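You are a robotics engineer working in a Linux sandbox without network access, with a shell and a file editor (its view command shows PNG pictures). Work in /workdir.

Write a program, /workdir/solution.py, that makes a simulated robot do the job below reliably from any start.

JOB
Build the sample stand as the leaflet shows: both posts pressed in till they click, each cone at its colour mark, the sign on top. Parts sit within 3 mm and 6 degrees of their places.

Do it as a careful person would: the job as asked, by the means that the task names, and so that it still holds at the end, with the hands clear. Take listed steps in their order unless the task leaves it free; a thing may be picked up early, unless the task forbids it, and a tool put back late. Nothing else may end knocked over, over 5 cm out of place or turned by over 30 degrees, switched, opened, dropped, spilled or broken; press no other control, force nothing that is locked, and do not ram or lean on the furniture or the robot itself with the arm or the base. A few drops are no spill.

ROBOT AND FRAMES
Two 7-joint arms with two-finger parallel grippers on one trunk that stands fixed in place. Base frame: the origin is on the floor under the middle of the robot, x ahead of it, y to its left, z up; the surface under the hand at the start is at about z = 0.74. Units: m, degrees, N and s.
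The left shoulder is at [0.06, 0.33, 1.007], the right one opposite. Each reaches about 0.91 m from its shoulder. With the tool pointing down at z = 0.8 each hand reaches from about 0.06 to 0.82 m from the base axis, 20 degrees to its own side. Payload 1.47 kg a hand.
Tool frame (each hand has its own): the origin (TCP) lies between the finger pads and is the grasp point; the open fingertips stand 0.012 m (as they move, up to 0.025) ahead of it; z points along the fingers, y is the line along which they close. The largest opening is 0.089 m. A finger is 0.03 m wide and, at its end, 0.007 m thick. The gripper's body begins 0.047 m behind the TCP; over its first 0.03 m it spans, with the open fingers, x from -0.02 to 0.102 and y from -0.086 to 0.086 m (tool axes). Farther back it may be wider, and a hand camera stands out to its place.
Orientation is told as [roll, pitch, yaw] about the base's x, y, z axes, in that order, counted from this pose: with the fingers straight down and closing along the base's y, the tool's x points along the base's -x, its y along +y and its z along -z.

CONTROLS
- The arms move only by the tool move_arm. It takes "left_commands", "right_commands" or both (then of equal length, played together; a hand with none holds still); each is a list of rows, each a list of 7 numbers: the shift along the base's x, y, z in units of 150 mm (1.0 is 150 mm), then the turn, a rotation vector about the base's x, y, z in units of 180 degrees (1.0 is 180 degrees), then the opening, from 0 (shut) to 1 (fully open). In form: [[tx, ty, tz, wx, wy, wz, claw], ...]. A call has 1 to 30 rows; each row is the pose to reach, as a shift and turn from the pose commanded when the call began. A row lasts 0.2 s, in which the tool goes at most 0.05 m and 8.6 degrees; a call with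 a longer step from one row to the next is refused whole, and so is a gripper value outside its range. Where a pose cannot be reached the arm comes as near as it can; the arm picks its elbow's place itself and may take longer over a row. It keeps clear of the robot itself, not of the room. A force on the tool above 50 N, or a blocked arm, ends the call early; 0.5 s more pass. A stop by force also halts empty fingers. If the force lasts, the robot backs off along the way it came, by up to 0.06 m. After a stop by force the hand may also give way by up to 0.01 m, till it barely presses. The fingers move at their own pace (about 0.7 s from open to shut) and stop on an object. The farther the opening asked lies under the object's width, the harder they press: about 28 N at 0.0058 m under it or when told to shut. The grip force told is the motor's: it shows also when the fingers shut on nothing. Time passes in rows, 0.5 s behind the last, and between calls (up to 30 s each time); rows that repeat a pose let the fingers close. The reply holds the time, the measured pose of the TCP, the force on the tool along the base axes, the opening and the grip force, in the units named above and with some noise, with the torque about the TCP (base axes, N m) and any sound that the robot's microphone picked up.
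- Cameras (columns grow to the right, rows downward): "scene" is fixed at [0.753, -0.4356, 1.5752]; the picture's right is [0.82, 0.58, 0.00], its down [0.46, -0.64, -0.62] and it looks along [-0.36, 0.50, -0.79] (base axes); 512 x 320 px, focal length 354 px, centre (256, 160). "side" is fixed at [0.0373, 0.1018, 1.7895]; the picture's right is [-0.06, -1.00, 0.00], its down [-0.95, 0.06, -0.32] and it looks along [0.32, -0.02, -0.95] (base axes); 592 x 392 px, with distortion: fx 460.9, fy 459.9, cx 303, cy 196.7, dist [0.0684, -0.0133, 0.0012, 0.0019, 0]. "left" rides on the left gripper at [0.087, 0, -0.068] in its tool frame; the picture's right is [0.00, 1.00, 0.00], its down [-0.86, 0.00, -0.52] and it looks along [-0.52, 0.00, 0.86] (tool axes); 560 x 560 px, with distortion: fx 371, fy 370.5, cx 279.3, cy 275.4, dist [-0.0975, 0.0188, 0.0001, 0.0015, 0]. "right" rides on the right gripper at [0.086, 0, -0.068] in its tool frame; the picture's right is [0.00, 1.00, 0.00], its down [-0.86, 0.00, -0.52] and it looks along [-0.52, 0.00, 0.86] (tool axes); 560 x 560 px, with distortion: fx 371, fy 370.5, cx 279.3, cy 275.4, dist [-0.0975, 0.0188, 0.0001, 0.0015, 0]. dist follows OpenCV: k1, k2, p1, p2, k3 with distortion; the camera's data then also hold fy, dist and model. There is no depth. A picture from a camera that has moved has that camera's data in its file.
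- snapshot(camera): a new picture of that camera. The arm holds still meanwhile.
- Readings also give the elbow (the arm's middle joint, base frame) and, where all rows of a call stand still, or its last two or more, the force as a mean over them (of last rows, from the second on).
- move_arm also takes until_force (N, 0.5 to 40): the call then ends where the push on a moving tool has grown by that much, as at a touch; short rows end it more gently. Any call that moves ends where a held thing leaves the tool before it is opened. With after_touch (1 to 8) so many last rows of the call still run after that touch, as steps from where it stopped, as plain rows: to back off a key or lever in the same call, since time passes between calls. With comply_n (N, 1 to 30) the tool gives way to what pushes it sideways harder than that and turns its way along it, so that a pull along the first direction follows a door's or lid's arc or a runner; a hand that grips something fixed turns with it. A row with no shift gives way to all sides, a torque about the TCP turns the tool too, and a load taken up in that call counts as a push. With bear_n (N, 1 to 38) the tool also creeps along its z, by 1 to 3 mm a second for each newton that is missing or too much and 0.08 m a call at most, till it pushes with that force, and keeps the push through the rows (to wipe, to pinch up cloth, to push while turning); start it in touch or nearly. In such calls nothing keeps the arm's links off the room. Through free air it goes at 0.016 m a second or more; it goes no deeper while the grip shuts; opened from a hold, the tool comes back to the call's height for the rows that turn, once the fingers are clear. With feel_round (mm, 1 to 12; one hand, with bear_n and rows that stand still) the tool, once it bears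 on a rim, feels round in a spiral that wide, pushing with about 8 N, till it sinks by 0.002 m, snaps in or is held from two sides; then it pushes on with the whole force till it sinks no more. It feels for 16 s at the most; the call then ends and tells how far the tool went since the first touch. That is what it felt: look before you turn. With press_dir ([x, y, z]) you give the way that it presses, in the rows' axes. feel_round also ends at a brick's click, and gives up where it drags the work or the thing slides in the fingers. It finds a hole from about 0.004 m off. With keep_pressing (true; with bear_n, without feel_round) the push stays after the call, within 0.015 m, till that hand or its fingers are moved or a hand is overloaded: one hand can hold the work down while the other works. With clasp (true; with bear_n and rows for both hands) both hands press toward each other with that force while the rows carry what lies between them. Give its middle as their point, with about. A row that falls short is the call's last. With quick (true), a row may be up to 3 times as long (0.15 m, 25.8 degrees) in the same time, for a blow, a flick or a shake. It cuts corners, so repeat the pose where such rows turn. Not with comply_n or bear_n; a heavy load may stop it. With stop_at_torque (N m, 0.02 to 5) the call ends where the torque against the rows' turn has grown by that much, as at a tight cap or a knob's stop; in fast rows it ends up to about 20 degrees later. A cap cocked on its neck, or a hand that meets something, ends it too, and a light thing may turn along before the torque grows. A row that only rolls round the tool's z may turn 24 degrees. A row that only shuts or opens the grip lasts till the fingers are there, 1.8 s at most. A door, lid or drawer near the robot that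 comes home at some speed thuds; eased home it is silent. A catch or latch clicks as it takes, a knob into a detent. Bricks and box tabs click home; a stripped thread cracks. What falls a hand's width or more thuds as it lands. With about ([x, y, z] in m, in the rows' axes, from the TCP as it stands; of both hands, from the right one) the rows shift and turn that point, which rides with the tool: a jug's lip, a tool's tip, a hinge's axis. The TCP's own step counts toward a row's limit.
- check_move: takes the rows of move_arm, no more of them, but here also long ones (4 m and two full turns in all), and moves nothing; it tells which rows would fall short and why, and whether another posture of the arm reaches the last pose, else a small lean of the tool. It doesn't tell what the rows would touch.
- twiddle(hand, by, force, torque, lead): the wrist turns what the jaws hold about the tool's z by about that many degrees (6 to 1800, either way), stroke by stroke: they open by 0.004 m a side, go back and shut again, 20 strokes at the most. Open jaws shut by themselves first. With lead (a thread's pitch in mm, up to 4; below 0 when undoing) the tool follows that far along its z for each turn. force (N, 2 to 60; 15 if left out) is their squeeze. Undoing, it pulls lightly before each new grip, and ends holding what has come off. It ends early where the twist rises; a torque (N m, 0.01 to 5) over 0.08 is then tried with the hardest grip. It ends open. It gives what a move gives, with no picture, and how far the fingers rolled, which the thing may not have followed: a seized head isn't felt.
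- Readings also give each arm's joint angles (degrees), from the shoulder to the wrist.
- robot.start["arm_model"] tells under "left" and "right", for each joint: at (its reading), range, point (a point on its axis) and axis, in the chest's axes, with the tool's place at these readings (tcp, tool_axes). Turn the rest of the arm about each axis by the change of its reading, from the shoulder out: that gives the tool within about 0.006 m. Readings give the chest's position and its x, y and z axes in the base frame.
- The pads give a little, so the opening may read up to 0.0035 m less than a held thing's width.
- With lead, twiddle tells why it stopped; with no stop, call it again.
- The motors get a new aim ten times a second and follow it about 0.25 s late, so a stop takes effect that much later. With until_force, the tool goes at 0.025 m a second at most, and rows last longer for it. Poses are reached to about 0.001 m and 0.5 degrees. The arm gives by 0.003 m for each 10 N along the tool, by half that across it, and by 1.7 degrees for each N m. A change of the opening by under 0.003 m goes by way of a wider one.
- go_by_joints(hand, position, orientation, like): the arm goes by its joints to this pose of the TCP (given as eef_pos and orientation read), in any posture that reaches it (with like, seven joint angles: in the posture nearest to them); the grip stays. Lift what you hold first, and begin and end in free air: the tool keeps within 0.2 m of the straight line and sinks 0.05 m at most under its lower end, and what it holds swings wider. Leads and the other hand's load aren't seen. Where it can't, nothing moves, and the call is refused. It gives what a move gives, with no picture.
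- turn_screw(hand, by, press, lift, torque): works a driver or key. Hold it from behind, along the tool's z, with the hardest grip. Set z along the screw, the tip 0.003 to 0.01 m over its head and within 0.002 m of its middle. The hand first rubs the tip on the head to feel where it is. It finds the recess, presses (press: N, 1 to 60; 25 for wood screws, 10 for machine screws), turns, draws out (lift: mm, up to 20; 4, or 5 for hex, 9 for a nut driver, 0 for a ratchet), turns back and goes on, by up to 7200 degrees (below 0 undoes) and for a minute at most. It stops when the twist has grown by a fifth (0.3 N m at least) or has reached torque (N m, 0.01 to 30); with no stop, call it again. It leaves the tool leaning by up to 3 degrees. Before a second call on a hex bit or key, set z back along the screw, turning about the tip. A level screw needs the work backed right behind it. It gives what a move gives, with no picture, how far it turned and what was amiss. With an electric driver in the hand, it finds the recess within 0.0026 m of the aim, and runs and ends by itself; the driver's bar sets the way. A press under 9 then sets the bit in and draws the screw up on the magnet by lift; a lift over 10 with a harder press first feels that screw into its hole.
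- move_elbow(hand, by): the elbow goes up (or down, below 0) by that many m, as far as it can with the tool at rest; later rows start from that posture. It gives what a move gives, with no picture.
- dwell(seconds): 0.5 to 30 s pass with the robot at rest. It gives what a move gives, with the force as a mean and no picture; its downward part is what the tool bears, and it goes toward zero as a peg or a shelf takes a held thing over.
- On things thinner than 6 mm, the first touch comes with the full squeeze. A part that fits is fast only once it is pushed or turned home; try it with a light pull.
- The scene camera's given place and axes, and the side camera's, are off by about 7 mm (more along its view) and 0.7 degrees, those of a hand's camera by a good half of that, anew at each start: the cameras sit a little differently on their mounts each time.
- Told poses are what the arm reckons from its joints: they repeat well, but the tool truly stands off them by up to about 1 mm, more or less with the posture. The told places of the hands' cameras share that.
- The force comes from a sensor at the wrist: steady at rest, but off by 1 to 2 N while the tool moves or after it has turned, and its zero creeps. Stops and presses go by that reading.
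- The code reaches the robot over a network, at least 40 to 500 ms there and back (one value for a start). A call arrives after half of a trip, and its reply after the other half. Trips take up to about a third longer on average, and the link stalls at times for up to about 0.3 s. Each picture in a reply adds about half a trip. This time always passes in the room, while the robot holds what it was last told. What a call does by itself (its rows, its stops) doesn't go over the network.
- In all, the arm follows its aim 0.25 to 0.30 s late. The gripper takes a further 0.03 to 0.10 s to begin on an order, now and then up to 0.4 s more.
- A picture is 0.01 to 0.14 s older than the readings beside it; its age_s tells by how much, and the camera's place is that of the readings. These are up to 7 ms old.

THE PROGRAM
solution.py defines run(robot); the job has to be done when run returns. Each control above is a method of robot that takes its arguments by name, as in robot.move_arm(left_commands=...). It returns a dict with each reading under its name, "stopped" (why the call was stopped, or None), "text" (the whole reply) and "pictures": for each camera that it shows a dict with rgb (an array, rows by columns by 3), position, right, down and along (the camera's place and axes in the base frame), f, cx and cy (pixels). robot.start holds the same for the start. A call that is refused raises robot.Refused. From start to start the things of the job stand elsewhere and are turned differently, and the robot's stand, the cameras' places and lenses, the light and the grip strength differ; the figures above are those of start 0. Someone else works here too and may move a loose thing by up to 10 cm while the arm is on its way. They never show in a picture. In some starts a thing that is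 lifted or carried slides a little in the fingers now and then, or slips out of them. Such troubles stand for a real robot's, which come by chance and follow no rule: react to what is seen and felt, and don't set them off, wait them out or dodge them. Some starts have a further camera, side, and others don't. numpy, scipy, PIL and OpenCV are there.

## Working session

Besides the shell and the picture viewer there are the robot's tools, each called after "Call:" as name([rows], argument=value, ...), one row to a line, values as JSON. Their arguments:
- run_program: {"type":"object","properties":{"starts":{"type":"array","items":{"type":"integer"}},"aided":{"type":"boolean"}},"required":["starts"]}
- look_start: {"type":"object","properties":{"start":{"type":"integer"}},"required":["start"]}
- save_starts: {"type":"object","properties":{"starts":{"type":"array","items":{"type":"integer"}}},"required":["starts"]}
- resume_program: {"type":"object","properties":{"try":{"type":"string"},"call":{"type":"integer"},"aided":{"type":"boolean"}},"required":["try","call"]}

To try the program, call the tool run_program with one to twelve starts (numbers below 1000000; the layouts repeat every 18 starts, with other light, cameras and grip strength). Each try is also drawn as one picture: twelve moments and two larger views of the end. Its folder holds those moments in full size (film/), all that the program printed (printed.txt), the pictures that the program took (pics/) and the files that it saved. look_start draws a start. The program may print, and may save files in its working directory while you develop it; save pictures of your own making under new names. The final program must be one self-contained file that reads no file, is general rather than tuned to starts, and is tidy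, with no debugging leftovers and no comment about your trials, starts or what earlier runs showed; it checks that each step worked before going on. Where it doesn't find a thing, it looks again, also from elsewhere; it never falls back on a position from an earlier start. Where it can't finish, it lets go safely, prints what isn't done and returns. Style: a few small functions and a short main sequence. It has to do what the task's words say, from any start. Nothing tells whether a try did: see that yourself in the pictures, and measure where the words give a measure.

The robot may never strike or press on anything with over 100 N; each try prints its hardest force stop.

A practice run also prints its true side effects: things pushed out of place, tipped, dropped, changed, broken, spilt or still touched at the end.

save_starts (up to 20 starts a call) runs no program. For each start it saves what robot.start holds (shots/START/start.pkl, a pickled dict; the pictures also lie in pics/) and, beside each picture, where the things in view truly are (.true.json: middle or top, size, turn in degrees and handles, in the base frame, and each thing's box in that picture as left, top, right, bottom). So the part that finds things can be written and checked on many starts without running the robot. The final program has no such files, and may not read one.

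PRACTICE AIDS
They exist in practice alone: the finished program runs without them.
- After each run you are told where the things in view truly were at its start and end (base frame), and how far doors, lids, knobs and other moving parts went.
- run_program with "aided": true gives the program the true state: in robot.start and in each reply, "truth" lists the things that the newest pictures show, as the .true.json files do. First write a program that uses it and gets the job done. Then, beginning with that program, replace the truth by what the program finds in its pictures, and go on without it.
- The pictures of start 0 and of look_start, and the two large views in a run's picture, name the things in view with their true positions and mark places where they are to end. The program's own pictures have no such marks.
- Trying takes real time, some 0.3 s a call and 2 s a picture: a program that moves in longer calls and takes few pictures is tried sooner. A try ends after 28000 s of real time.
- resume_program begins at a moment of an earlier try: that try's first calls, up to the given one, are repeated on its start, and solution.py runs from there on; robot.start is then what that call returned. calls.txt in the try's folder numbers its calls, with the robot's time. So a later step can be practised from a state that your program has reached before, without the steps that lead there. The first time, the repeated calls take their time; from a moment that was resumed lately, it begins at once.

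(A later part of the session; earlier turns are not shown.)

```bash
cd /workdir && cat src/c_arm.py src/d_cell.py
```

```text
# ---------------------------------------------------------------- moving

class Arm:
    """One arm with its gripper and its camera."""

    def __init__(self, robot, side):
        self.robot, self.side = robot, side
        self.outward = 1 if side == "left" else -1
        self.shoulder = np.array([0.06, 0.33 * self.outward, 1.007])
        self.home = pose((0.32, 0.47 * self.outward, 1.08), (0, 0, 75 * self.outward)) @ DOWN
        self.claw = 1.0
        self.part = self.grip = None  # what the fingers hold, and how
        self.mark_tints, self.sounds = [], ""
        told = self.read(robot.start)["pictures"][side]
        axes = Rotation.from_matrix(np.transpose([told["right"], told["down"], told["along"]]))
        self.mount = inv(self.tool) @ pose(told["position"], axes.as_rotvec(degrees=True))  # the camera in the tool's axes

    def read(self, reply):
        turn = Rotation.from_euler("xyz", reply[f"{self.side}_orientation"], degrees=True).as_rotvec(degrees=True)
        self.tool = pose(reply[f"{self.side}_eef_pos"], turn) @ DOWN
        self.opening = reply[f"{self.side}_opening"]
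        self.sounds += "".join(line for line in reply.get("text", "").splitlines() if "heard" in line)
        return reply

    def is_home(self):
        return apart(self.tool, self.home) < 0.02

    def look(self):
        data = self.robot.snapshot(camera=self.side)["pictures"][self.side]
        return Picture(data, self.tool, self.opening, self.mount)

    def bodies(self, tool):
        """The hand and what it holds, with the tool at this pose."""
        held = [Body(self.part.shape, tool @ self.grip.held)] if self.part else []
        return [hand(tool, self.opening)] + held

    def angles(self, tool):
        """The tool's lean, the bearing of the wrist from the shoulder, and the wrist's roll from that bearing."""
        lean = lean_of(-tool[:3, 2])
        upright = pose(turn=-lean) @ tool @ DOWN
        wrist = backed(tool, 0.247)[:3, 3] - self.shoulder
        bearing = np.degrees(np.arctan2(wrist[1], wrist[0]))
        return lean, bearing, (np.degrees(np.arctan2(upright[1, 0], upright[0, 0])) - bearing) % 360

    def stretch(self, tool):
        """The distance from the shoulder to the middle of the wrist, as a share of the arm's length."""
        wrist = backed(tool, 0.247)[:3, 3] - self.shoulder
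        return norm(wrist - 0.076 * unit(wrist - tool[:3, 2] * (wrist @ tool[:3, 2]))) / 0.625

    def way(self, waypoints, step=0.035, turn=7.5):
        """Poses on straight lines from the tool through the waypoints, with the wrist rolling the way that it can."""
        tools = []
        for start, end in zip([self.tool, *waypoints], waypoints):
            first, last = (np.r_[tool[:3, 3], lean, bearing + roll]
                           for tool in (start, end) for lean, bearing, roll in [self.angles(tool)])
            change = last - first
            count = int(max(norm(change[:3]) / step, (norm(change[3:6]) + abs(change[6])) / turn)) + 1
            tools += [pose(at[:3], at[3:6]) @ yawed(at[6]) @ DOWN for at in np.linspace(first, last, count + 1)[1:]]
        return tools

    def commands(self, tools):
        rows, turn = [], np.zeros(3)
        for tool in tools:
            shortest = turn_of(tool @ inv(self.tool))
            turn = min(shortest, shortest - 360 * unit(shortest), key=lambda onward: norm(onward - turn))
            rows.append([*(tool - self.tool)[:3, 3] / 0.15, *turn / 180, self.claw])
        return {f"{self.side}_commands": np.array(rows).tolist()}

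    def reaches(self, waypoints):
        try:
            return "fall short" not in self.robot.check_move(**self.commands(self.way(waypoints, 0.3, 45)))["text"]
        except self.robot.Refused:
            return False

    def play(self, tools, **options):
        """One call through these poses; tells whether it was stopped."""
        try:
            reply = self.read(self.robot.move_arm(**self.commands(tools), **options))
        except self.robot.Refused as refusal:
            raise Trouble(f"a move was refused ({refusal})")
        if self.part:
            self.part.pose = self.tool @ self.grip.held
            if self.opening < 0.5 * self.grip.width:
                self.part.lose()
                self.part = None
                raise Trouble("it slipped out of the fingers")
        return bool(reply["stopped"])

    def move(self, *waypoints):
        """Goes through free air."""
        tools = self.way(waypoints) + [waypoints[-1]] * 2
        for some in np.array_split(tools, len(tools) // 22 + 1):
            if self.play(some) or apart(self.tool, some[-1]) > 0.01:
                raise Trouble("the arm did not get where it was sent")

    def feel_to(self, goal, force, step=0.002):
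        """Goes slowly to the goal, or till it touches something; tells whether it did touch."""
        tools = self.way([goal], step)
        return any(self.play(some, until_force=force) for some in np.array_split(tools, len(tools) // 30 + 1))

    def open(self, opening=FULL_OPENING):
        self.part, self.claw = None, min(1, opening / FULL_OPENING)
        if abs(self.opening - opening) > 0.002:
            self.play([self.tool])

    def grasp(self, part, grip):
        self.claw = 0
        self.play([self.tool])
        if not -max(0.008, 0.15 * grip.width) < self.opening - grip.width < 0.005 or self.opening < 0.5 * grip.width:
            raise Trouble("the fingers did not close on it")
        self.part, self.grip = part, grip._replace(width=self.opening)
        part.pose = self.tool @ grip.held

    def unwind(self):
        """Goes home by the joints, into a posture from which the whole table can be worked."""
        self.open()
        for height in (0, 0.04, -0.04):
            try:
                self.read(self.robot.go_by_joints(
                    hand=self.side, position=[0.38, 0.40 * self.outward, 1.08 + height],
                    orientation=[0, 0, 45 * self.outward], like=[-10, -25, 0, 120, 0, 85, -145]))
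                return
            except self.robot.Refused:
                continue


def travel(arm, goal, obstacles):
    """Rises, crosses over at the lowest level that clears everything well, and comes down to the goal."""
    ways = []
    for level in np.arange(min(arm.tool[2, 3], goal[2, 3]), 1.16, 0.015):
        corners = [raised(tool, max(0, level - tool[2, 3])) for tool in (arm.tool, goal)]
        crossing = arm.way(corners, 0.015)[len(arm.way(corners[:1], 0.015)) - 1:]
        ways.append((min(min(lowest(body) - BOARD - 0.015, clearance(body, obstacles))
                         for tool in crossing for body in arm.bodies(tool)), corners))
        if ways[-1][0] > 0.015:
            break
    room, corners = max(ways, key=lambda way: way[0])
    if room < 0.003:
        raise Trouble("there is no free way")
    arm.move(*corners, goal)


# ---------------------------------------------------------------- the things on the table

Grip = namedtuple("Grip", "held width passes")  # the part's pose in the tool's axes; hand-overs needed before it can be seated
Kind = namedtuple("Kind", "shape least_share least_views rests turns grips entry aside", defaults=((), (), 0, 0))
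# rests: how it stands, and how it may lie; turns: those that leave it the same
# entry: how far over its seat it engages; aside: how far off it is held for the camera to see the stand


def grip(width, point, lean=0, depth=0.0, spin=0, roll=0, passes=0):
    """A grip across a part's y axis, rolled about its x axis, at a point that lies so deep ahead of the TCP."""
    tool = pose(point, (roll, 0, 0)) @ pose(turn=(0, lean, 0)) @ DOWN @ yawed(spin)
    return Grip(inv(backed(tool, depth)), width, passes)


def pickups(width, point, depth, leans=(0, 20, -20), square=0, roll=0, passes=1):
    """Grips for a part that has fallen; a hand that leans from the square direction stays higher."""
    return [grip(width, point, square + lean, depth + abs(lean) / 3600, spin, roll, passes) for lean in leans for spin in (0, 180)]


def resting(height, yaws=(0,), turn=(0, 0, 0)):
    return [yawed(yaw) @ pose((0, 0, height), turn) for yaw in yaws]


ROUND, ENDWISE, LEANS = range(0, 360, 15), (0, 180), (0, 20, -20)
BASES = Kind(BASE, 0.6, 0.6, [resting(0.01, range(0, 360, 8))])
LEAFLETS = Kind(LEAFLET, 0.6, 0.3, [resting(0.1305, range(-120, -59, 4))])
POSTS = Kind(POST, 0.42, 1.1, [resting(0.0855), resting(0.009, range(0, 360, 8), (0, 93, 0))], ROUND,
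             [grip(0.013, (0, 0, height), lean) for height in (0.0495, 0.068) for lean in LEANS]
             + [way for height in (-0.003, 0.019, 0.042, 0.065) for way in pickups(0.013, (0, 0, height), 0.019 + height / 40, square=93, passes=1 + (height > 0.03))]
             + [way for height in (-0.045, -0.068) for way in pickups(0.022, (0, 0, height), 0.017, square=93)], 0.014)
PLATES = Kind(PLATE, 0.65, 1.1, [resting(0.014, range(0, 180, 6)), resting(0.029, range(0, 360, 6), (70, 0, 0))], ENDWISE,
              [grip(0.058, (along, 0, 0), lean, depth) for along in (0.012, 0.05, -0.05) for lean in LEANS for depth in (0.010, 0.019)]
              + pickups(0.058, (0.1, 0, 0), 0.019, (0, 20, 40)) + pickups(0.008, (0.031, 0.026, 0), 0, roll=-90), 0.104, 0.135)
CONES = Kind(CONE, 0.5, 1.1, [resting(0.05), resting(0.0217, range(0, 360, 12), (0, 83.6, 0)) + resting(0.05, turn=(0, 180, 0))], ROUND,
             [grip(0.054, (0, 0, 0.045), lean) for lean in LEANS]
             + [way for height in (-0.012, -0.035, -0.052, 0.012, 0.035, 0.052) for way in
                pickups(min(0.055, 0.047 + 0.22 * height), (0, 0, height), 0.0135, (*LEANS, 35, -35), square=84, passes=1 + (height > 0.03))]
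             + pickups(0.038, (0, 0, -0.035), 0, (20, 40), square=180), 0.053)
SIGNS = Kind(SIGN, 0.5, 1.1, [resting(0.028, range(0, 180, 6)), resting(0.009, range(0, 360, 6), (96, 0, 0))], ENDWISE,
             [grip(0.0043, (-0.038, 0, 0.017 + abs(lean) / 8000), lean) for lean in LEANS]
             + pickups(0.022, (0.111, 0, -0.02), 0.02, (0, 20, 40))
             + [way for roll in (90, -90) for way in pickups(0.012, (0.111, 0, -0.02), 0.019, (0, 20, 40), roll=roll)], 0.014, 0.08)


class Thing:
    def __init__(self, name, kind, seat=None, mark=None):
        self.name, self.kind, self.shape, self.mark = name, kind, kind.shape, mark
        self.seat = None if seat is None else pose(seat)  # in the base's axes
        self.pose, self.seated, self.clicked = None, False, False
        self.lost_at, self.blocked = None, []  # where it was last; where the fingertips met something on their way to it
        self.doubt = 0  # grows with each sighting that a closer look does not bear out

    def lose(self):
        if self.pose is not None:
            self.lost_at, self.pose = self.pose[:3, 3], None


class Cell:
    """The robot's arms, and what is known of the things around them."""

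    def __init__(self, robot):
        self.arms = [Arm(robot, "left"), Arm(robot, "right")]
        self.base, self.leaflet = Thing("base", BASES), Thing("leaflet", LEAFLETS)
        self.posts = [Thing(f"post {i + 1}", POSTS, (x, 0, POST_LEVEL)) for i, x in enumerate(POST_PLACES)]
        self.plate, self.sign = Thing("hole plate", PLATES, (0, 0, PLATE_LEVEL)), Thing("sign", SIGNS, (0, 0, SIGN_LEVEL))
        self.cones = [Thing(f"cone {i + 1}", CONES, (x, 0, CONE_LEVEL), i) for i, x in enumerate(CONE_PLACES)]
        self.parts = [*self.posts, self.plate, *self.cones, self.sign]

    def known(self, *without):
        return [thing for thing in [self.base, self.leaflet, *self.parts] if thing.pose is not None and thing not in without]

    def stand(self):
        """The shape of the base with what is built on it so far, and the things that this shape stands for."""
        if self.plate.seated:
            return BASE_WITH_PLATE, [self.base, *self.posts, self.plate]
        return (BASE_WITH_POSTS, [self.base, *self.posts]) if all(post.seated for post in self.posts) else (BASE, [self.base])

    def other(self, arm):
        return self.arms[arm is self.arms[0]]

    def around(self, arm, *without):
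        """What this arm must keep clear of."""
        other = self.other(arm)
        return self.known(arm.part, *without) + ([] if other.is_home() else [hand(other.tool, other.opening)])

    def seat(self, part):
        return self.base.pose @ part.seat

    def put(self, thing, frame, weight=1.0):
        """Notes where a thing is, with this weight if it has hardly moved; what sits in the base goes with the base."""
        if thing.pose is not None and abs(apply(frame - thing.pose, thing.shape.cloud)).max() < 0.004:
            frame = nudged(thing.pose, weight * np.r_[(frame - thing.pose)[:3, 3], turn_of(frame @ inv(thing.pose))])
        thing.pose = frame
        for part in self.parts:
            if part.seated:
                part.pose = self.seat(part)

    def arms_for(self, place):
        """The free arms, the nearer first; one that is out already counts as a little nearer."""
        return sorted((arm for arm in self.arms if not arm.part), key=lambda arm: norm(arm.shoulder - place) + 0.12 * arm.is_home())

    def holders(self):
        return [arm for arm in self.arms if arm.part]

    def park(self, arm):
        if not arm.is_home():
            travel(arm, arm.home, self.around(arm))


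# ---------------------------------------------------------------- finding

VIEW_LEVEL = 1.05
SEARCH_SPOTS = [(0.48, 0.05), (0.48, 0.05), (0.35, 0.3), (0.55, 0.3), (0.58, -0.05), (0.55, -0.3), (0.4, -0.4), (0.33, -0.2), (0.3, 0)]


def view(cell, arm, spot, roll, slant=0.0, back=0.0):
    """A picture of a spot on the table from above; the hand stands slant, or as much as it must, toward the shoulder."""
    inward = unit((arm.shoulder - spot) * (1, 1, 0))
    yaw = np.degrees(np.arctan2(-inward[1], -inward[0])) + arm.outward * roll
    for pull in np.arange(slant, 0.8, 0.02):
        place = np.r_[(spot + pull * inward)[:2], VIEW_LEVEL]
        tool = pose(place, lean_of(unit(min(pull, 0.13) * inward + (0, 0, 0.29)))) @ yawed(yaw) @ DOWN @ pose((back, 0, 0))
        if arm.stretch(tool) < 0.95 and tool[0, 3] < 0.6:
            break
    cell.park(cell.other(arm))
    travel(arm, tool, cell.around(arm))
    arm.open()
    return arm.look()


def mark_of(arm, pictures, frame, screens):
    """The number of the base's mark whose colour a cone at this frame has."""
    wall = abs(CONE.cloud[:, 2]) < 0.04
    outward = unit(unit(CONE.cloud[wall] * (1, 1, 0)) - (0, 0, 0.11))
    hue = tint(pictures, apply(frame, CONE.cloud[wall]), outward @ frame[:3, :3].T, screens)
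    return None if hue is None else np.argmin(abs(np.array(arm.mark_tints) - hue))


def has_room(cell, thing, frame, others):
    """Whether a thing can be at this frame: not in the table, in another thing, or more than a little under the leaflet."""
    body = Body(thing.shape, frame)
    seats = [Body(part.shape, cell.seat(part)) for part in cell.parts if part.kind is thing.kind]
    if thing is cell.base or clearance(body, seats) < 0:
        others = [other for other in others if other.kind is thing.kind]
    return lowest(body) > TABLE - 0.012 and all(clearance(body, [other]) > (-0.02 if other is cell.leaflet else -0.005)
                                                for other in others)


def accept(cell, arm, thing, pictures, sightings, others, least_share, least_views):
    """Takes the clearest sighting that can be this thing; tells whether there was one."""
    for sighting in sorted(sightings, key=lambda sighting: -sighting.share):
        if (sighting.share < least_share + thing.doubt or sighting.views < least_views
                or not has_room(cell, thing, sighting.pose, others)):
            continue
        mark = None if thing.mark is None else mark_of(arm, pictures, sighting.pose, others)
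        if mark == thing.mark or mark is None and thing.pose is not None and apart(thing.pose, sighting.pose) < 0.02:
            cell.put(thing, levelled(sighting.pose), 0.1 if thing is cell.base else 1)
            return True
    return False


def confirm(cell, arm, thing, pictures):
    """Whether the pictures show the thing about where it was or, if it has been lost, in its seat."""
    if thing.pose is None and (thing.lost_at is None or thing.seat is None):
        return False
    others = cell.known(thing)
    frame, least_share = (cell.seat(thing), 0.55) if thing.pose is None else (thing.pose, thing.kind.least_share)
    return accept(cell, arm, thing, pictures, [track(pictures, thing.shape, frame, others)], others, least_share, 0.3)


def discover(cell, arm, things, pictures, finders):
    """Searches the pictures for things whose place is not known, first as they stand, then as they lie."""
    missing = list(things)
    for finder, lying, kind in product(finders, (False, True), (BASES, LEAFLETS, PLATES, SIGNS, POSTS, CONES)):
        wanted = [thing for thing in missing if thing.kind is kind]
        if wanted and lying < len(kind.rests) and kind.least_views < len(pictures):
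            sightings = finder(pictures, kind.shape, kind.rests[lying], cell.known(*missing))
            least_share = max(kind.least_share, 0.58 if lying or finder is find_fallen else 0)
            for thing in wanted:
                if accept(cell, arm, thing, pictures, sightings, cell.known(*missing), least_share, kind.least_views):
                    missing.remove(thing)


def locate(cell, thing):
    """Looks where a thing was and then all over the table, till a further look confirms it; returns that picture."""
    last = thing.lost_at if thing.pose is None else thing.pose[:3, 3]
    spots = ([] if last is None else [last] * 3) + [np.r_[spot, TABLE] for spot in SEARCH_SPOTS]
    arm, pictures = cell.arms_for(spots[0])[0], []
    for _, roll in zip(range(16), cycle((50, 140, 200, 100))):
        if thing.pose is None and not spots:
            break
        spot = spots.pop(0) if thing.pose is None else thing.pose[:3, 3]
        if spot[1] * arm.outward < -0.25 and arm.mark_tints and not cell.other(arm).part:
            arm, pictures = cell.other(arm), []
        pictures = [*(pictures[-2:] if arm.mark_tints else []), view(cell, arm, spot, roll, back=0.06)]
        in_view = [other for other in cell.known(thing, cell.leaflet) if not other.seated and other is not cell.other(arm).part
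                   and pictures[-1].shows(apply(other.pose, other.shape.cloud), cell.known(other)).mean() > 0.8]
        moved = [other for other in in_view if not confirm(cell, arm, other, pictures[-1:])]
        discover(cell, arm, moved, pictures[-2:], [find_standing])
        if not confirm(cell, arm, thing, pictures[-1:]):
            thing.lose()
            discover(cell, arm, [thing], pictures, [find_standing, find_fallen] if thing in cell.parts else [find_standing])
        elif not moved or len(pictures) > 1:
            return pictures[-1]
    raise Trouble(f"the {thing.name} is nowhere to be seen")


def calibrate_camera(cell, arm):
    """Learns how the arm's camera sits on the hand and how the base's marks look in it; returns the pictures."""
    for _ in range(3):
        pictures = [view(cell, arm, cell.base.pose[:3, 3] + (ahead, outward * arm.outward, 0), roll, slant)
                    for ahead, outward, roll, slant in
                    ((0, -0.11, 40, 0), (0, 0, 100, 0.15), (0, 0.1, 210, 0.13), (-0.08, 0.03, 130, 0), (0.02, 0.12, 35, 0))]
        sightings = [track([picture], BASE, cell.base.pose, spread=RESTING) for picture in pictures]
        clear = [pair for pair in zip(pictures, sightings) if pair[1].share > 0.65 and pair[1].views > 0.5]
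        if len(clear) >= 4:
            offset, base = calibrate(*zip(*clear))
            cell.put(cell.base, levelled(base), 0.5 if cell.other(arm).mark_tints else 1)
            arm.mount = arm.mount @ offset
            for picture in pictures:
                picture.camera = picture.camera @ offset
            patches = [apply(base, grid(0.002, 4) * (6, 1, 0) + mark.mean(0)) for mark in MARKS]
            arm.mark_tints = [tint(pictures, patch, (0, 0, 1)) for patch in patches]
            return pictures
        locate(cell, cell.base)
    raise Trouble("the base does not show clearly")


def survey(cell):
    """Calibrates both cameras and finds every part."""
    for arm in cell.arms:
        arm.unwind()
    locate(cell, cell.base)
    for arm, likely in zip(cell.arms, ([*cell.posts, cell.plate], [*cell.cones, cell.sign])):
        pictures = calibrate_camera(cell, arm)
        if cell.leaflet.pose is None:
            discover(cell, arm, [cell.leaflet], pictures[::4], [find_standing])
        pictures = pictures[2:] + [view(cell, arm, cell.base.pose[:3, 3] + (0, 0.25 * arm.outward, 0), 90)]
        discover(cell, arm, likely, pictures, [find_standing])
    for part in cell.parts:
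        if part.pose is None:
            locate(cell, part)
```

```bash
cd /workdir && cat src/e_task.py src/z_dev.py ed.py dv.py
```

```text
# ---------------------------------------------------------------- planning

TAKING_GAP, LEAVING_GAP = 0.009, 0.006  # between each pad and the part


def clear_opening(width, gap):
    return min(FULL_OPENING, width + 2 * gap)


def holds(cell, arm, part, frame, grip, gap, rise):
    """The tool poses, with their costs and the handiest first, at which a hand has the part at this frame."""
    floor, options = min(BOARD, lowest(Body(part.shape, frame))) + 0.0005, []
    for tool in (frame @ yawed(turn) @ inv(grip.held) for turn in part.kind.turns):
        lean, _, roll = arm.angles(tool)
        stretch = max(arm.stretch(tool), arm.stretch(raised(tool, rise)))
        if norm(lean) > 50 or not 25 < roll < 335 or stretch > 1:
            continue
        hands = [hand(tool, grip.width), hand(tool, clear_opening(grip.width, gap))]
        room = min(clearance(body, cell.known(part)) for body in hands)
        if room > 0.002 and min(map(lowest, hands)) > floor:
            cost = norm(lean) / 15 + 20 * max(0, stretch - 0.9) + max(0, 0.02 - room) / 0.005
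            options.append((cost + abs((arm.outward * roll) % 360 - 100) / 150, tool))
    return sorted(options, key=lambda option: option[0])


def seat_holds(cell, arm, part, grip):
    options = [] if grip.passes else holds(cell, arm, part, cell.seat(part), grip, LEAVING_GAP, part.kind.entry + 0.04)
    return [tool for _, tool in options]


def tips(tool, width):
    return apply(tool, [(0, side * (width / 2 + TAKING_GAP), 0.02) for side in (-1, 1)])


def setbacks(part, grip, tool):
    """How often the fingers have met something at about the places where they would go now."""
    return sum(norm(tips(tool, grip.width)[:, None] - met, axis=2).min(1).max() < 0.016 for met in part.blocked)


def meetings(cell, giver, part, first):
    """Yields ways to pass a part on in the air: the giver's tool pose, and the other hand's grip and tool pose."""
    taker, giving, options = cell.other(giver), inv(first.held), []
    for second in part.kind.grips:
        for turn in part.kind.turns if 0 < second.passes < first.passes or seat_holds(cell, taker, part, second) else ():
            taking = yawed(turn) @ inv(second.held)
            room = clearance(hand(giving, clear_opening(first.width, LEAVING_GAP)), [hand(taking, clear_opening(second.width, TAKING_GAP))])
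            if room > 0.005 and giving[:3, 2] @ taking[:3, 2] < 0.7:
                options.append((3 * second.passes + abs(giving[:3, 0] @ taking[:3, 1]) + 2 * abs(taking[2, 0]) - 50 * room, second, taking))
    for _, second, taking in sorted(options, key=lambda option: option[0])[:8]:
        toward, down = unit(giving[:3, 2] - taking[:3, 2]), unit(giving[:3, 2] + taking[:3, 2])
        between = np.eye(4)
        between[:3] = np.transpose([np.cross(toward, -down), toward, -down, (giving + taking)[:3, 3] / 2])
        for height, x, y, swing in product(np.arange(0.9, 1.07, 0.04), (0.45, 0.35), (0, 0.12, -0.12), (0, 25, -25)):
            frame = pose((x, y, height), (0, 0, 90 + 90 * giver.outward + swing)) @ inv(between)
            tools = frame @ giving, frame @ taking
            bodies = [Body(part.shape, frame), *(hand(tool, FULL_OPENING) for tool in tools)]
            if (all(30 < arm.angles(tool)[2] < 330 and 0.42 < arm.stretch(tool) < 0.95 for arm, tool in zip((giver, taker), tools))
                    and all(lowest(body) > BOARD + 0.05 and clearance(body, cell.known(part)) > 0.025 for body in bodies)):
                yield tools[0], second, tools[1]
                break


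def plan_pick(cell, part):
    """The arm, grip and tool pose to take the part with: such that this hand can seat it, or else pass it on."""
    picks = [((setbacks(part, grip, tool), max(passing, grip.passes), cost + 2 * rank + number / 20), arm, grip, tool)
             for rank, arm in enumerate(cell.arms_for(part.pose[:3, 3])) for number, grip in enumerate(part.kind.grips)
             for cost, tool in holds(cell, arm, part, part.pose, grip, TAKING_GAP, 0.06)[:7:3] for passing in {bool(grip.passes), True}]
    for (_, passing, _), arm, grip, tool in sorted(picks, key=lambda pick: pick[0]):
        onward = ([way[0] for way in meetings(cell, arm, part, grip)] if passing else seat_holds(cell, arm, part, grip))[:4:3]
        for goal in onward:
            cell.park(cell.other(arm))
            if arm.reaches([backed(tool, 0.06), tool, raised(tool, 0.06), raised(goal, 0.05), goal]):
                return arm, grip, tool
    raise Trouble("no grip takes it to its place")


# ---------------------------------------------------------------- handling

def aim(cell, arm, part, held):
    """Looks at the part from close by; returns the tool pose at which the hand has it in this way."""
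    sighting = track([arm.look()], part.shape, part.pose, cell.around(arm, part))
    if sighting.share < 0.85 * part.kind.least_share:
        part.doubt = min(0.12, part.doubt + 0.04)
        raise Trouble("it is no longer where it was")
    spin = turn_of(inv(part.pose) @ sighting.pose)[2] if part.kind.turns is ROUND else 0
    part.pose = levelled(sighting.pose) @ yawed(-spin)
    return part.pose @ inv(held)


def take(cell, arm, part, grip, tool):
    """Closes the fingers on the part, after feeling that their tips have room to do so."""
    held, opening = inv(tool) @ part.pose, clear_opening(grip.width, TAKING_GAP)
    spare = finger_length(grip.width) - finger_length(opening) + 0.002
    travel(arm, backed(tool, 0.06), cell.around(arm))
    arm.open(opening)
    try:
        tool = aim(cell, arm, part, held)
        arm.feel_to(backed(tool, 0.055), 5)
        arm.feel_to(backed(tool, -spare), 4, 0.004)
        tool = aim(cell, arm, part, held)
        short = max(0, (inv(arm.tool) @ tool)[2, 3] + spare)
        if short > 0.005 or arm.feel_to(backed(tool, short), 8):
            part.blocked.append(tips(tool, grip.width))
            raise Trouble("the fingers met something on their way")
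        arm.grasp(part, grip._replace(held=raised(held, short)))
    except Trouble:
        let_go(arm, opening)
        raise
    part.clicked, part.blocked, part.doubt = False, [], 0


def let_go(arm, opening):
    """Opens the fingers and draws the hand back."""
    arm.open(opening)
    arm.move(backed(arm.tool, 0.05))


def lift(cell, arm):
    """Lifts what the hand holds, after drawing it out from under the leaflet if it lies there."""
    if cell.leaflet.pose is not None and clearance(arm.part, [cell.leaflet]) < 0:
        away = unit((arm.part.pose - cell.leaflet.pose)[:3, 3] * (1, 1, 0))
        arm.feel_to(pose(0.035 * away + (0, 0, 0.008)) @ arm.tool, 8)
    arm.move(raised(arm.tool, 0.04))


def check_load(arm):
    """Measures how the part lies in the fingers now; returns the picture."""
    picture = arm.look()
    sighting = track_held(picture, arm.part.shape, arm.part.pose, 5 if arm.part.kind is CONES else 0)
    if sighting.share < arm.part.kind.least_share:
        raise Trouble("it does not lie properly in the fingers")
    arm.part.pose, arm.grip = sighting.pose, arm.grip._replace(held=inv(arm.tool) @ sighting.pose)
    return picture


def hand_over(cell, giver, part):
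    """Passes the part to the other hand, in a grip that can seat it."""
    taker = cell.other(giver)
    for giving, grip, taking in meetings(cell, giver, part, giver.grip):
        if giver.reaches([raised(giver.tool, 0.04), giving, backed(giving, 0.05)]):
            held = inv(taking) @ giving @ giver.grip.held
            travel(giver, giving, cell.around(giver))
            check_load(giver)
            taking = part.pose @ inv(held)
            if taker.reaches([backed(taking, 0.06), taking]):
                take(cell, taker, part, grip, taking)
                return let_go(giver, clear_opening(giver.opening, LEAVING_GAP))
    raise Trouble("it cannot be passed to the other hand")


def measure_stand(cell, picture, weight):
    shape, members = cell.stand()
    sighting = track([picture], shape, cell.base.pose, cell.known(*members))
    if sighting.share > 0.5:
        cell.put(cell.base, levelled(sighting.pose), weight)
    elif sighting.views > 0.1:
        locate(cell, cell.base)
        raise Trouble("the base was not where it had been")


def insert(arm, part, goal):
    """Lowers the part into its seat, trying a little to each side where it catches; tells whether it got there."""
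    start, arm.sounds = arm.tool, ""
    for tried, shift in enumerate([np.zeros(3), *circle(0.002, 0, sides=6)]):
        line = pose(shift) @ start
        if tried:
            arm.feel_to(raised(line, (arm.tool - line)[2, 3] + 0.005), 8)
        arm.feel_to(raised(line, (goal - line)[2, 3] - 0.005), 4)
        if (arm.tool - goal)[2, 3] < 0.004:
            return True
    return False


def press_home(arm):
    """Presses a post down till it is heard to click."""
    for force in (8, 14):
        if "snap" not in arm.sounds:
            arm.feel_to(raised(arm.tool, -0.006), force, 0.001)
    arm.part.clicked = "snap" in arm.sounds


def fit_in(cell, arm, part, tool):
    """Carries the held part to the stand, lines it up by what the camera shows, lowers it and lets go."""
    entry, front = part.kind.entry, cell.base.pose[:3, 1] * -np.sign(cell.base.pose[0, 1])
    turned = inv(cell.base.pose) @ tool @ arm.grip.held
    travel(arm, pose(part.kind.aside * front) @ raised(tool, entry + 0.02), cell.around(arm))
    measure_stand(cell, check_load(arm), 0.4 if part.kind.aside else 0.7)
    seat = cell.base.pose @ turned
    if part.kind.aside:
        arm.move(raised(seat @ inv(arm.grip.held), entry + 0.02))
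        check_load(arm)
    arm.move(raised(seat @ inv(arm.grip.held), entry + 0.005))
    if not insert(arm, part, seat @ inv(arm.grip.held)):
        arm.move(raised(arm.tool, max(0.02, entry + 0.02 - (part.pose - seat)[2, 3])))
        raise Trouble("it caught on its way in")
    if part.kind is POSTS:
        press_home(arm)
    let_go(arm, clear_opening(arm.opening, LEAVING_GAP))


def set_aside(cell, arm, origin):
    """Sets the held part down gently where it was taken from."""
    part = arm.part
    tools = [tool for _, tool in holds(cell, arm, part, origin, arm.grip, LEAVING_GAP, 0.04)]
    tool = tools[0] if tools else pose((origin - part.pose)[:3, 3] * (1, 1, 0)) @ arm.tool
    height = lowest(Body(part.shape, tool @ arm.grip.held)) - BOARD
    try:
        travel(arm, raised(tool, 0.05 - height), cell.around(arm))
    finally:
        if arm.part:
            arm.feel_to(raised(arm.tool, TABLE - 0.003 - lowest(part)), 3, 0.003)
        let_go(arm, clear_opening(arm.opening, LEAVING_GAP))


def deliver(cell, arm, part):
    """One try to seat the held part, or else to pass it to the other hand."""
    cell.park(cell.other(arm))
    check_load(arm)
    for tool in seat_holds(cell, arm, part, arm.grip)[:6]:
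        if arm.reaches([raised(tool, part.kind.entry + 0.04), tool]):
            return fit_in(cell, arm, part, tool)
    hand_over(cell, arm, part)


def move_part(cell, part):
    """Takes the part and brings it into its seat; what cannot be seated is set down again."""
    origin, (arm, grip, tool) = part.pose, plan_pick(cell, part)
    take(cell, arm, part, grip, tool)
    try:
        lift(cell, arm)
        for _ in range(6):
            for arm in cell.holders():
                attempt(part, deliver, cell, arm, part)
    finally:
        for arm in cell.holders():
            set_aside(cell, arm, origin)


def attempt(part, step, *arguments):
    try:
        step(*arguments)
    except Trouble as trouble:
        print(f"{part.name}: {trouble}")


def is_seated(cell, part):
    error = inv(cell.seat(part)) @ part.pose
    return (norm(error[:2, 3]) < 0.004 and abs(error[2, 3]) < 0.005 and norm(lean_of(error[:3, 2])) < 5
            and (part.kind.turns is ROUND or abs(error[0, 1]) < 0.05) and (part.clicked or part.kind is not POSTS))


def is_centred(cell, cone, picture, tolerance):
    """Whether a cone stands in the middle of its hole, measured against the stand in the same picture."""
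    shape, members = cell.stand()
    seat = track([picture], shape, cell.base.pose, cell.known(*members)).pose @ cone.seat
    level = raised(cone.pose, (seat - cone.pose)[2, 3])
    return apart(fit([picture], CONE, level, (0.003, 0.003, 0.0007, 2, 2, 1), cell.known(cone)).pose, seat) < tolerance


def mount(cell, part, most_tries=9):
    """Works on a part till a look at it shows it in its seat."""
    for tries in range(most_tries + 1):
        picture = locate(cell, part)
        if is_seated(cell, part) and (part.kind is not CONES or is_centred(cell, part, picture, 0.002 + tries * 0.0005)):
            part.seated = True
            return
        if 0 < tries < most_tries:
            attempt(part, locate, cell, cell.base)
        if tries < most_tries:
            attempt(part, move_part, cell, part)
    raise Trouble(f"the {part.name} could not be put in its place")


def run(robot):
    cell = Cell(robot)
    try:
        survey(cell)
        lying_first = sorted(cell.cones, key=lambda cone: cone.pose[2, 2] > 0.9)
        for part in [*cell.posts, cell.plate, *lying_first, cell.sign]:
            mount(cell, part)
        print("The stand is built.")
    except Exception as trouble:
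        print(f"Stopped: {trouble}. Not in place:", ", ".join(part.name for part in cell.parts if not part.seated))
    try:
        for arm in cell.arms:
            cell.park(arm)
    except Trouble as trouble:
        print(f"The hands could not be parked: {trouble}.")


# ================================================================ development hooks
import pickle as _pk, time as _tm, traceback as _tb
_log = open("log.txt", "w"); _txt = open("text.txt", "w"); _rec = []; _st = {"pic": 0, "calls": 0, "clock": 0, "truth": {}}
def L(*a): print(f"[{_st['calls']} {_st['clock']:.0f}s cpu{_tm.process_time():.0f}]", *a, file=_log, flush=True)
def fm(T): return f"({T[0,3]:.4f},{T[1,3]:.4f},{T[2,3]:.4f}) tilt{norm(lean_of(T[:3,2])):.1f} yaw{np.degrees(np.arctan2(T[1,0],T[0,0])):.1f}"
class _Robot:
    def __init__(s, r): s.r = r; s.start = r.start; s.Refused = r.Refused
    def __getattr__(s, name):
        def call(**kw):
            _st["calls"] += 1
            try: r = getattr(s.r, name)(**kw)
            except s.r.Refused as e: L(name, "REFUSED", e); raise
            _st["clock"] = r.get("clock", _st["clock"]); _txt.write(f"--- {_st['calls']} {name}\n" + "\n".join(l for l in r["text"].split("\n") if not l.startswith("chest")) + "\n"); _txt.flush()
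            if name == "check_move":
                if "fall short" in r["text"]: L("check", r["text"][:260].replace("\n", " "))
            elif name != "snapshot":
                h = kw.get("hand") or ("left" if "left_commands" in kw else "right")
                ex = [l[:330 if "feel_round" in kw else 60] for l in r["text"].split("\n") if not l.startswith(("left", "right", "chest", "clock"))]
                L(" ", h[0], len(kw.get(h + "_commands", [])), {k: v for k, v in kw.items() if "commands" not in k and k not in ("like", "hand", "press_dir")} or "", r[h + "_eef_pos"], r[h + "_orientation"], "F", r[h + "_wrist_force"], "w", r[h + "_opening"], *ex)
            return r
        return call
_look = Arm.look
def _look2(s):
    r = s.robot.snapshot(camera=s.side); d = r["pictures"][s.side]; _st["pic"] += 1
    p = Picture(d, s.tool, s.opening, s.mount); p.n = _st["pic"]
    _rec.append(dict(n=p.n, data={**{k: v for k, v in d.items() if k != "rgb"}, "png": cv2.imencode(".png", np.asarray(d["rgb"]))[1]}, tool=s.tool, opening=s.opening, mount=s.mount, side=s.side, truth=r.get("truth"),
                     known=[(t.name, t.pose, t.seated) for t in _st["cell"].known()], load=s.part and s.grip.held))
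    L("  picture", p.n); return p
Arm.look = _look2
_names = {id(v): k for k, v in list(globals().items()) if isinstance(v, Shape)}
def _wrap(name, before=None, after=None):
    f = globals()[name]
    def g(*a, **k):
        if before: L(name, before(*a, **k))
        try: r = f(*a, **k)
        except Trouble as t: L(name, "TROUBLE", t); raise
        if after and after(r, *a, **k) != []: L(name, "->", after(r, *a, **k))
        return r
    globals()[name] = g
def _sg(s): return f"{fm(s.pose)} share {s.share:.2f} views {s.views:.1f}"
_wrap("track", after=lambda r, P, sh, *a, **k: f"{_names[id(sh)]} {_sg(r)}")
_wrap("track_held", after=lambda r, p, sh, f, k: f"{_names[id(sh)]} {_sg(r)} moved(tool) {((inv(p.fingers.pose) @ (r.pose - f))[:3, 3] * 1e3).round(1)} {(p.fingers.pose[:3, :3].T @ turn_of(r.pose @ inv(f))).round(1)}")
_wrap("calibrate", after=lambda r, *a: f"{(r[0][:3, 3] * 1e3).round(1)} {turn_of(r[0]).round(2)} {fm(r[1])}")
_wrap("accept", after=lambda r, c, a, t, P, S, *x: S and f"{t.name} {r and fm(t.pose)} of " + " ".join(f"{s.share:.2f}/{s.views:.1f}" for s in sorted(S, key=lambda s: -s.share)[:5]))
_wrap("mount", before=lambda c, p, *a: "=========== " + p.name)
_wrap("plan_pick", after=lambda r, c, p: r and f"{r[0].side} grip {[g is r[1] for g in p.kind.grips].index(True)} {fm(r[2] @ DOWN)}")
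_wrap("hand_over", before=lambda *a: "")
_wrap("insert", before=lambda a, p, g, *x: f"goal {fm(g @ DOWN)} off {((a.tool - g)[:3, 3] * 1e3).round(1)} {turn_of(a.tool @ inv(g)).round(2)}", after=lambda r, a, p, g, *x: f"{r} off {((a.tool - g)[:3, 3] * 1e3).round(1)} {turn_of(a.tool @ inv(g)).round(2)}")
_wrap("is_seated", after=lambda r, c, p: f"{r} {((inv(c.seat(p)) @ p.pose)[:3, 3] * 1e3).round(1)}")
_wrap("mark_of", after=lambda r, a, *x: f"{r}")
_wrap("tint", after=lambda r, *x: r and round(float(r), 2))
_wrap("measure_stand", after=lambda r, c, *p: fm(c.base.pose))
_wrap("is_centred", after=lambda r, *a: f"{r}")
for _n in ("take", "fit_in", "locate", "set_aside", "travel"): _wrap(_n)
_cell_init = Cell.__init__
def _ci(s, r): _cell_init(s, r); _st["cell"] = s
Cell.__init__ = _ci
_run = run
_survey, _mnt = survey, mount
def _tbw(f):
    def g(*a):
        try: return f(*a)
        except Trouble: raise
        except Exception: L(_tb.format_exc()); print(_tb.format_exc()[-900:]); raise
    return g
survey, mount = _tbw(survey), _tbw(mount)
def run(robot):
    try: _run(_Robot(robot))
    except Exception: L(_tb.format_exc()); print(_tb.format_exc()[-900:])
    finally:
        _pk.dump(_rec, open("rec.pkl", "wb")); print("calls", _st["calls"], "pictures", _st["pic"], "clock", _st["clock"], "cpu", round(_tm.process_time()))
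def sub(f,a,b,n=1):
    f='/workdir/src/'+[x for x in __import__('os').listdir('/workdir/src') if x.startswith(f)][0]
    s=open(f).read(); assert s.count(a)>=1,(f,a[:60]); assert n==0 or s.count(a)==1,('many',a[:60]); open(f,'w').write(s.replace(a,b))
def redef(f,name,new):
    import re
    f='/workdir/src/'+[x for x in __import__('os').listdir('/workdir/src') if x.startswith(f)][0]
    s=open(f).read(); m=re.search(r'^def '+name+r'\(.*?(?=^\S|\Z)',s+'',re.S|re.M) if False else None
    lines=s.split('\n'); i=[k for k,l in enumerate(lines) if l.lstrip().startswith('def '+name+'(')]; assert len(i)==1,(name,i); i=i[0]
    ind=len(lines[i])-len(lines[i].lstrip()); j=i+1
    while j<len(lines) and (not lines[j].strip() or len(lines[j])-len(lines[j].lstrip())>ind): j+=1
    while not lines[j-1].strip(): j-=1
    lines[i:j]=new.strip('\n').split('\n') if new.strip() else []
    open(f,'w').write('\n'.join(lines))
import glob,json,pickle,sys,time,os
exec(''.join(open(f).read() for f in sorted(glob.glob('/workdir/src/[a-y]_*.py'))))
R0=np.diag([-1.,1,-1])
def toolpose(r,h):
    T=np.eye(4); T[:3,:3]=Rotation.from_euler('xyz',r[h+'_orientation'],degrees=True).as_matrix()@R0; T[:3,3]=r[h+'_eef_pos']; return T
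NOM=pose((0.0865,0,-0.0677),(-24.39,-24.39,87.58))
def newmount(m): return m if m[0,3]>0.05 else NOM@m
def loadp(path,mount=np.eye(4)):
    r=pickle.load(open(path,'rb')); h,p=list(r['pictures'].items())[0]; q=r['readings']
    P=Picture(p,toolpose(q,h),q[h+'_opening'],newmount(mount)); P.raw=p['rgb']; P.truth=r.get('truth'); return P
def loads(s,h,mount=np.eye(4)):
    r=pickle.load(open(f'/workdir/shots/{s}/start.pkl','rb')); p=r['pictures'][h]
    P=Picture(p,toolpose(r,h),r[h+'_opening'],newmount(mount)); P.raw=p['rgb']; th={}
    for f in glob.glob(f'/workdir/shots/{s}/pics/*.true.json'):
        for t in json.load(open(f))['things']: th[(t['name'],tuple(t['centre']))]=t
    P.truth=list(th.values()); return P
def draw(P,items,k=1,flip=True,col=(0,255,255),label=''):
    im=cv2.resize(np.ascontiguousarray(P.raw[...,::-1]),None,fx=k,fy=k,interpolation=cv2.INTER_CUBIC)
    for sh,T in items:
        i,px,n=P.outline(sh,T,150*k); ok=P.shows(apply(T,sh.points[i]))
        for u,o in zip(px,ok):
            if abs(u).max()<2000: cv2.circle(im,tuple(int(v) for v in ((u+0.5)*k-0.5)*16),10*(1+(k>1)),col if o else (255,0,0),-1,cv2.LINE_AA,4)
    im=im[::-1,::-1].copy() if flip else im
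    cv2.putText(im,label,(5,im.shape[0]-8),0,0.55,(255,255,0),1)
    return im
def sheet(ims,n=3,path='/workdir/v/a.png',s=1):
    ims=list(ims)
    while len(ims)%n: ims.append(ims[0]*0)
    im=np.vstack([np.hstack(ims[i:i+n]) for i in range(0,len(ims),n)])
    cv2.imwrite(path,cv2.resize(im,None,fx=s,fy=s,interpolation=cv2.INTER_AREA))
def rec(run,mount=None):
    out={}
    for r in pickle.load(open(glob.glob(f'/workdir/runs/{run}*/rec.pkl')[0],'rb')):
        d=dict(r['data']); d['rgb']=cv2.imdecode(d['png'],1)
        P=Picture(d,r['tool'],r['opening'],newmount(r['mount'] if mount is None else mount)); P.raw=d['rgb']; P.r=r; P.n=r['n']; out[r['n']]=P
    return out
def fm(T): return f"({T[0,3]:.4f},{T[1,3]:.4f},{T[2,3]:.4f}) tilt{norm(lean_of(T[:3,2])):.1f} yaw{np.degrees(np.arctan2(T[1,0],T[0,0])):.2f}"
def shape_of(name): return {'base':BASE,'leaf':LEAFLET,'post':POST,'hole':PLATE,'cone':CONE,'sign':SIGN}[name[:4]]
def show(P,extra=(),k=1):
    items=[(shape_of(n),T) for n,T,_ in P.r['known'] if T is not None]
    return draw(P,list(extra) or items,k,label=str(P.n))
```

```bash
cd /workdir && ls runs | tail -12; cat runs/024_start29*/printed.txt; tail -60 runs/024_start29*/log.txt | cut -c1-230
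```

```text
020_start25
021_start18
022_start19
023_start25
024_start26
024_start27
024_start28
024_start29
024_start30
024_start31
024_start32
024_start33
MISS post 1; MISS hole plate; DROP cone 3 0.86; cone 3: it slipped out of the fingers
sign: it slipped out of the fingers
Stopped: the arm did not get where it was sent. Not in place: sign
calls 228 pictures 63 clock 526.8 cpu 85
[194 464s cpu83]   r 17  [0.4656, -0.0949, 0.9246] [-18.0, -4.4, -83.4] F [-0.2, -0.1, 0.0] w 0.0888
[195 466s cpu83]   r 1  [0.4655, -0.0949, 0.9246] [-17.9, -4.4, -83.4] F [-0.2, -0.2, -0.3] w 0.072
[196 466s cpu83]   picture 56
[196 466s cpu83] track -> CONE (0.4338,-0.0921,0.8247) tilt23.2 yaw48.5 share 0.67 views 0.7
[197 468s cpu83]   r 4 {'until_force': 5} [0.4645, -0.0969, 0.9178] [-17.9, -4.4, -82.9] F [-0.1, 0.0, 0.2] w 0.0715
[198 472s cpu83]   r 16 {'until_force': 4} [0.4465, -0.1031, 0.8603] [-18.0, -4.9, -83.4] F [0.3, -0.6, 0.0] w 0.0715
[199 472s cpu83]   picture 57
[199 472s cpu83] track -> CONE (0.4343,-0.0925,0.8244) tilt22.4 yaw49.3 share 0.81 views 0.7
[200 474s cpu83]   r 4 {'until_force': 8} [0.4476, -0.1021, 0.866] [-17.4, -5.5, -83.5] F [-0.1, 0.3, -0.3] w 0.0715
[201 476s cpu83]   r 1  [0.4475, -0.1023, 0.8661] [-17.1, -5.5, -83.4] F [0.0, 0.4, -0.1] w 0.0515
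[202 478s cpu83]   r 4  [0.4478, -0.1015, 0.9061] [-16.9, -5.5, -83.4] F [1.0, 0.3, -0.9] w 0.0515
[203 478s cpu83]   picture 58
[203 478s cpu83] track_held -> CONE (0.4379,-0.0933,0.8641) tilt17.3 yaw47.5 share 0.69 views 0.7 moved(tool) [-2.1  3.4 -0.6] [-3.4 -2.7  1.8]
[205 482s cpu84]   r 12  [0.4349, -0.0929, 0.9395] [-4.2, -17.2, -73.3] F [-0.1, 0.0, -0.2] w 0.0512
[206 482s cpu84]   picture 59
[206 482s cpu84] track_held -> CONE (0.4361,-0.0921,0.9002) tilt1.8 yaw60.2 share 0.83 views 0.7 moved(tool) [-1.3  0.8 -4.6] [-0.8 -1.8 -0. ]
[206 482s cpu84] track -> BASE_WITH_PLATE (0.4353,-0.0305,0.7621) tilt0.1 yaw-90.0 share 0.83 views 0.2
[206 482s cpu84] measure_stand -> (0.4352,-0.0304,0.7622) tilt0.0 yaw-90.0
[207 485s cpu84]   r 3  [0.4348, -0.0941, 0.9193] [-4.8, -15.5, -73.1] F [0.0, 0.3, -0.1] w 0.0512
[207 485s cpu84] insert goal (0.4346,-0.0943,0.8614) tilt16.1 yaw-73.4 off [ 0.2  0.2 57.9] [-0.11  0.09  0.31]
[208 489s cpu84]   r 16 {'until_force': 4} [0.4346, -0.0945, 0.8878] [-4.8, -15.5, -73.1] F [0.0, 0.0, -0.2] w 0.0512
[209 493s cpu84]   r 16 {'until_force': 4} [0.4348, -0.0938, 0.8615] [-4.8, -15.5, -73.1] F [-0.2, 0.3, 0.6] w 0.0512 stopped in row 15 (right hand): the force on the tool change
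[209 493s cpu84] insert -> True off [0.2 0.5 0.1] [-0.11  0.09  0.31]
[210 494s cpu84]   r 1  [0.4348, -0.0938, 0.8615] [-4.8, -15.5, -73.1] F [0.0, 0.2, 0.3] w 0.0632
[211 496s cpu84]   r 4  [0.4346, -0.0798, 0.9101] [-4.8, -15.5, -73.1] F [-0.2, 0.0, 0.1] w 0.0632
[212 499s cpu84]   r 14  [0.3786, -0.0742, 1.0493] [0.2, 0.1, -17.9] F [0.2, 0.3, 0.0] w 0.0632
[213 501s cpu84]   r 1  [0.3786, -0.0742, 1.0493] [0.2, 0.1, -17.9] F [-0.1, 0.3, -0.1] w 0.0888
[214 501s cpu84]   picture 60
[214 501s cpu84] track -> SIGN (0.3112,-0.1608,0.7779) tilt0.0 yaw89.2 share 0.76 views 1.0
[214 501s cpu84] accept -> sign (0.3112,-0.1608,0.7779) tilt0.0 yaw89.2 of 0.76/1.0
[214 501s cpu84] track -> CONE (0.4354,-0.0919,0.8222) tilt0.1 yaw60.3 share 0.86 views 0.7
[214 501s cpu84] tint -> -0.33
[214 501s cpu84] mark_of -> 2
[214 501s cpu84] accept -> cone 3 (0.4354,-0.0919,0.8222) tilt0.0 yaw60.3 of 0.86/0.7
[214 501s cpu84] is_seated -> True [-0.5  0.2  0. ]
[214 501s cpu84] track -> BASE_WITH_PLATE (0.4352,-0.0298,0.7622) tilt0.0 yaw-90.1 share 0.81 views 0.8
[214 501s cpu84] is_centred -> True
[214 501s cpu84] mount =========== sign
[215 504s cpu84]   r 9  [0.253, -0.1441, 1.05] [0.0, -0.1, -16.1] F [0.3, 0.3, -0.1] w 0.0888
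[216 504s cpu84]   picture 61
[216 504s cpu85] track -> SIGN (0.3116,-0.1612,0.7779) tilt0.0 yaw89.2 share 0.88 views 1.0
[216 504s cpu85] accept -> sign (0.3116,-0.1612,0.7779) tilt0.0 yaw89.2 of 0.88/1.0
[216 504s cpu85] is_seated -> False [ 130.9 -123.5 -155.2]
[217 504s cpu85] plan_pick -> right grip 0 (0.3122,-0.1232,0.7949) tilt0.0 yaw-90.8
[218 509s cpu85]   r 14  [0.3126, -0.1237, 0.8551] [-0.3, 0.3, -90.6] F [0.0, 0.0, 0.0] w 0.0888
[219 511s cpu85]   r 1  [0.3126, -0.1236, 0.8552] [-0.3, 0.3, -90.6] F [0.2, 0.2, 0.1] w 0.0227
[220 511s cpu85]   picture 62
[220 511s cpu85] track -> SIGN (0.3115,-0.1612,0.7780) tilt0.1 yaw89.2 share 0.86 views 1.0
[221 513s cpu85]   r 3 {'until_force': 5} [0.3118, -0.123, 0.8499] [0.2, -0.1, -90.6] F [-0.2, 0.0, -0.2] w 0.0227
[222 516s cpu85]   r 15 {'until_force': 4} [0.3117, -0.1227, 0.793] [0.1, -0.2, -91.1] F [0.0, -0.1, 0.0] w 0.0227
[223 516s cpu85]   picture 63
[223 516s cpu85] track -> SIGN (0.3112,-0.1611,0.7779) tilt0.1 yaw89.2 share 0.80 views 0.8
[224 518s cpu85]   r 1 {'until_force': 8} [0.312, -0.1231, 0.7956] [-0.3, 0.3, -90.6] F [-0.2, -0.2, -0.2] w 0.0227
[225 520s cpu85]   r 1  [0.3121, -0.1234, 0.7955] [-0.3, 0.3, -90.7] F [-0.4, 0.1, 0.0] w 0.004
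[226 521s cpu85]   r 4  [0.3118, -0.1239, 0.8357] [-0.1, 0.1, -90.6] F [-0.1, 0.0, -0.2] w 0.0
[227 522s cpu85]   r 14  [0.3118, -0.1239, 0.8356] [-0.1, 0.1, -90.6] F [0.1, -0.3, -0.2] w 0.0 stopped in row 1 (right hand): the held thing left the tool;
[227 522s cpu85] travel TROUBLE the arm did not get where it was sent
[227 522s cpu85] locate TROUBLE the arm did not get where it was sent
[227 522s cpu85] mount TROUBLE the arm did not get where it was sent
[228 527s cpu85]   r 17  [0.3195, -0.4697, 1.08] [0.1, -0.2, -75.1] F [-0.2, 0.0, -0.1] w 0.0
```

```bash
cd /workdir && for s in 26 27 31 33; do echo "== $s"; cat runs/024_start$s*/printed.txt | cut -c1-400; done; grep -A12 "^--- 227" runs/024_start29/text.txt | cut -c1-300
```

```text
== 26
DROP post 1 0.88; post 1: it slipped out of the fingers
post 1: it slipped out of the fingers
MISS post 1; DROP hole plate 0.86; hole plate: it slipped out of the fingers
DROP cone 2 0.76; cone 2: it slipped out of the fingers
Stopped: the cone 2 is nowhere to be seen. Not in place: cone 2, cone 3, sign
calls 279 pictures 82 clock 821.7 cpu 316
== 27
DROP post 2 0.72; post 2: it slipped out of the fingers
post 2: no grip takes it to its place
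post 2: no grip takes it to its place
post 2: no grip takes it to its place
post 2: no grip takes it to its place
post 2: no grip takes it to its place
post 2: no grip takes it to its place
post 2: no grip takes it to its place
post 2: no grip takes it to its place
Stopped: the post 2 could not be put in its place. Not in place: post 2, hole plate, cone 1, cone 2, cone 3, sign
calls 116 pictures 43 clock 296.2 cpu 61
== 31
DROP post 1 0.52; post 1: it slipped out of the fingers
DROP hole plate 0.92; hole plate: it slipped out of the fingers
DROP cone 1 0.31; cone 1: it slipped out of the fingers
DROP cone 2 0.25; cone 2: it slipped out of the fingers
DROP cone 3 0.93; cone 3: it slipped out of the fingers
cone 3: the fingers met something on their way
cone 3: the fingers met something on their way
cone 3: the fingers met something on their way
cone 3: the fingers met something on their way
cone 3: the fingers met something on their way
cone 3: the fingers met something on their way
cone 3: the fingers met something on their way
cone 3: the fingers met something on their way
Stopped: the cone 3 could not be put in its place. Not in place: cone 3, sign
calls 434 pictures 120 clock 934.1 cpu 149
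== 33
DROP post 1 0.45; post 1: it slipped out of the fingers
hole plate: it slipped out of the fingers
DROP hole plate 0.54; hole plate: it slipped out of the fingers
hole plate: the fingers met something on their way
DROP cone 2 0.64; cone 2: it slipped out of the fingers
DROP sign 0.45; sign: it slipped out of the fingers
sign: it slipped out of the fingers
Stopped: the sign is nowhere to be seen. Not in place: sign
calls 403 pictures 118 clock 1317.4 cpu 571
--- 227 move_arm
clock: 522.4
left_eef_pos: [0.319, 0.4697, 1.0807]
left_orientation: [-0.2, -0.3, 74.8]
left_wrist_force: [0.2, 0.7, -0.1]
left_ft_torque: [-0.11, 0.04, 0.01]
left_opening: 0.0888
left_finger_force: 0.1
left_joint angles: [-122.0, 68.6, 138.7, 125.5, -41.5, 110.8, -82.4]
left_elbow: [-0.047, 0.5679, 1.1512]
right_eef_pos: [0.3118, -0.1239, 0.8356]
right_orientation: [-0.1, 0.1, -90.6]
right_wrist_force: [0.1, -0.3, -0.2]
```

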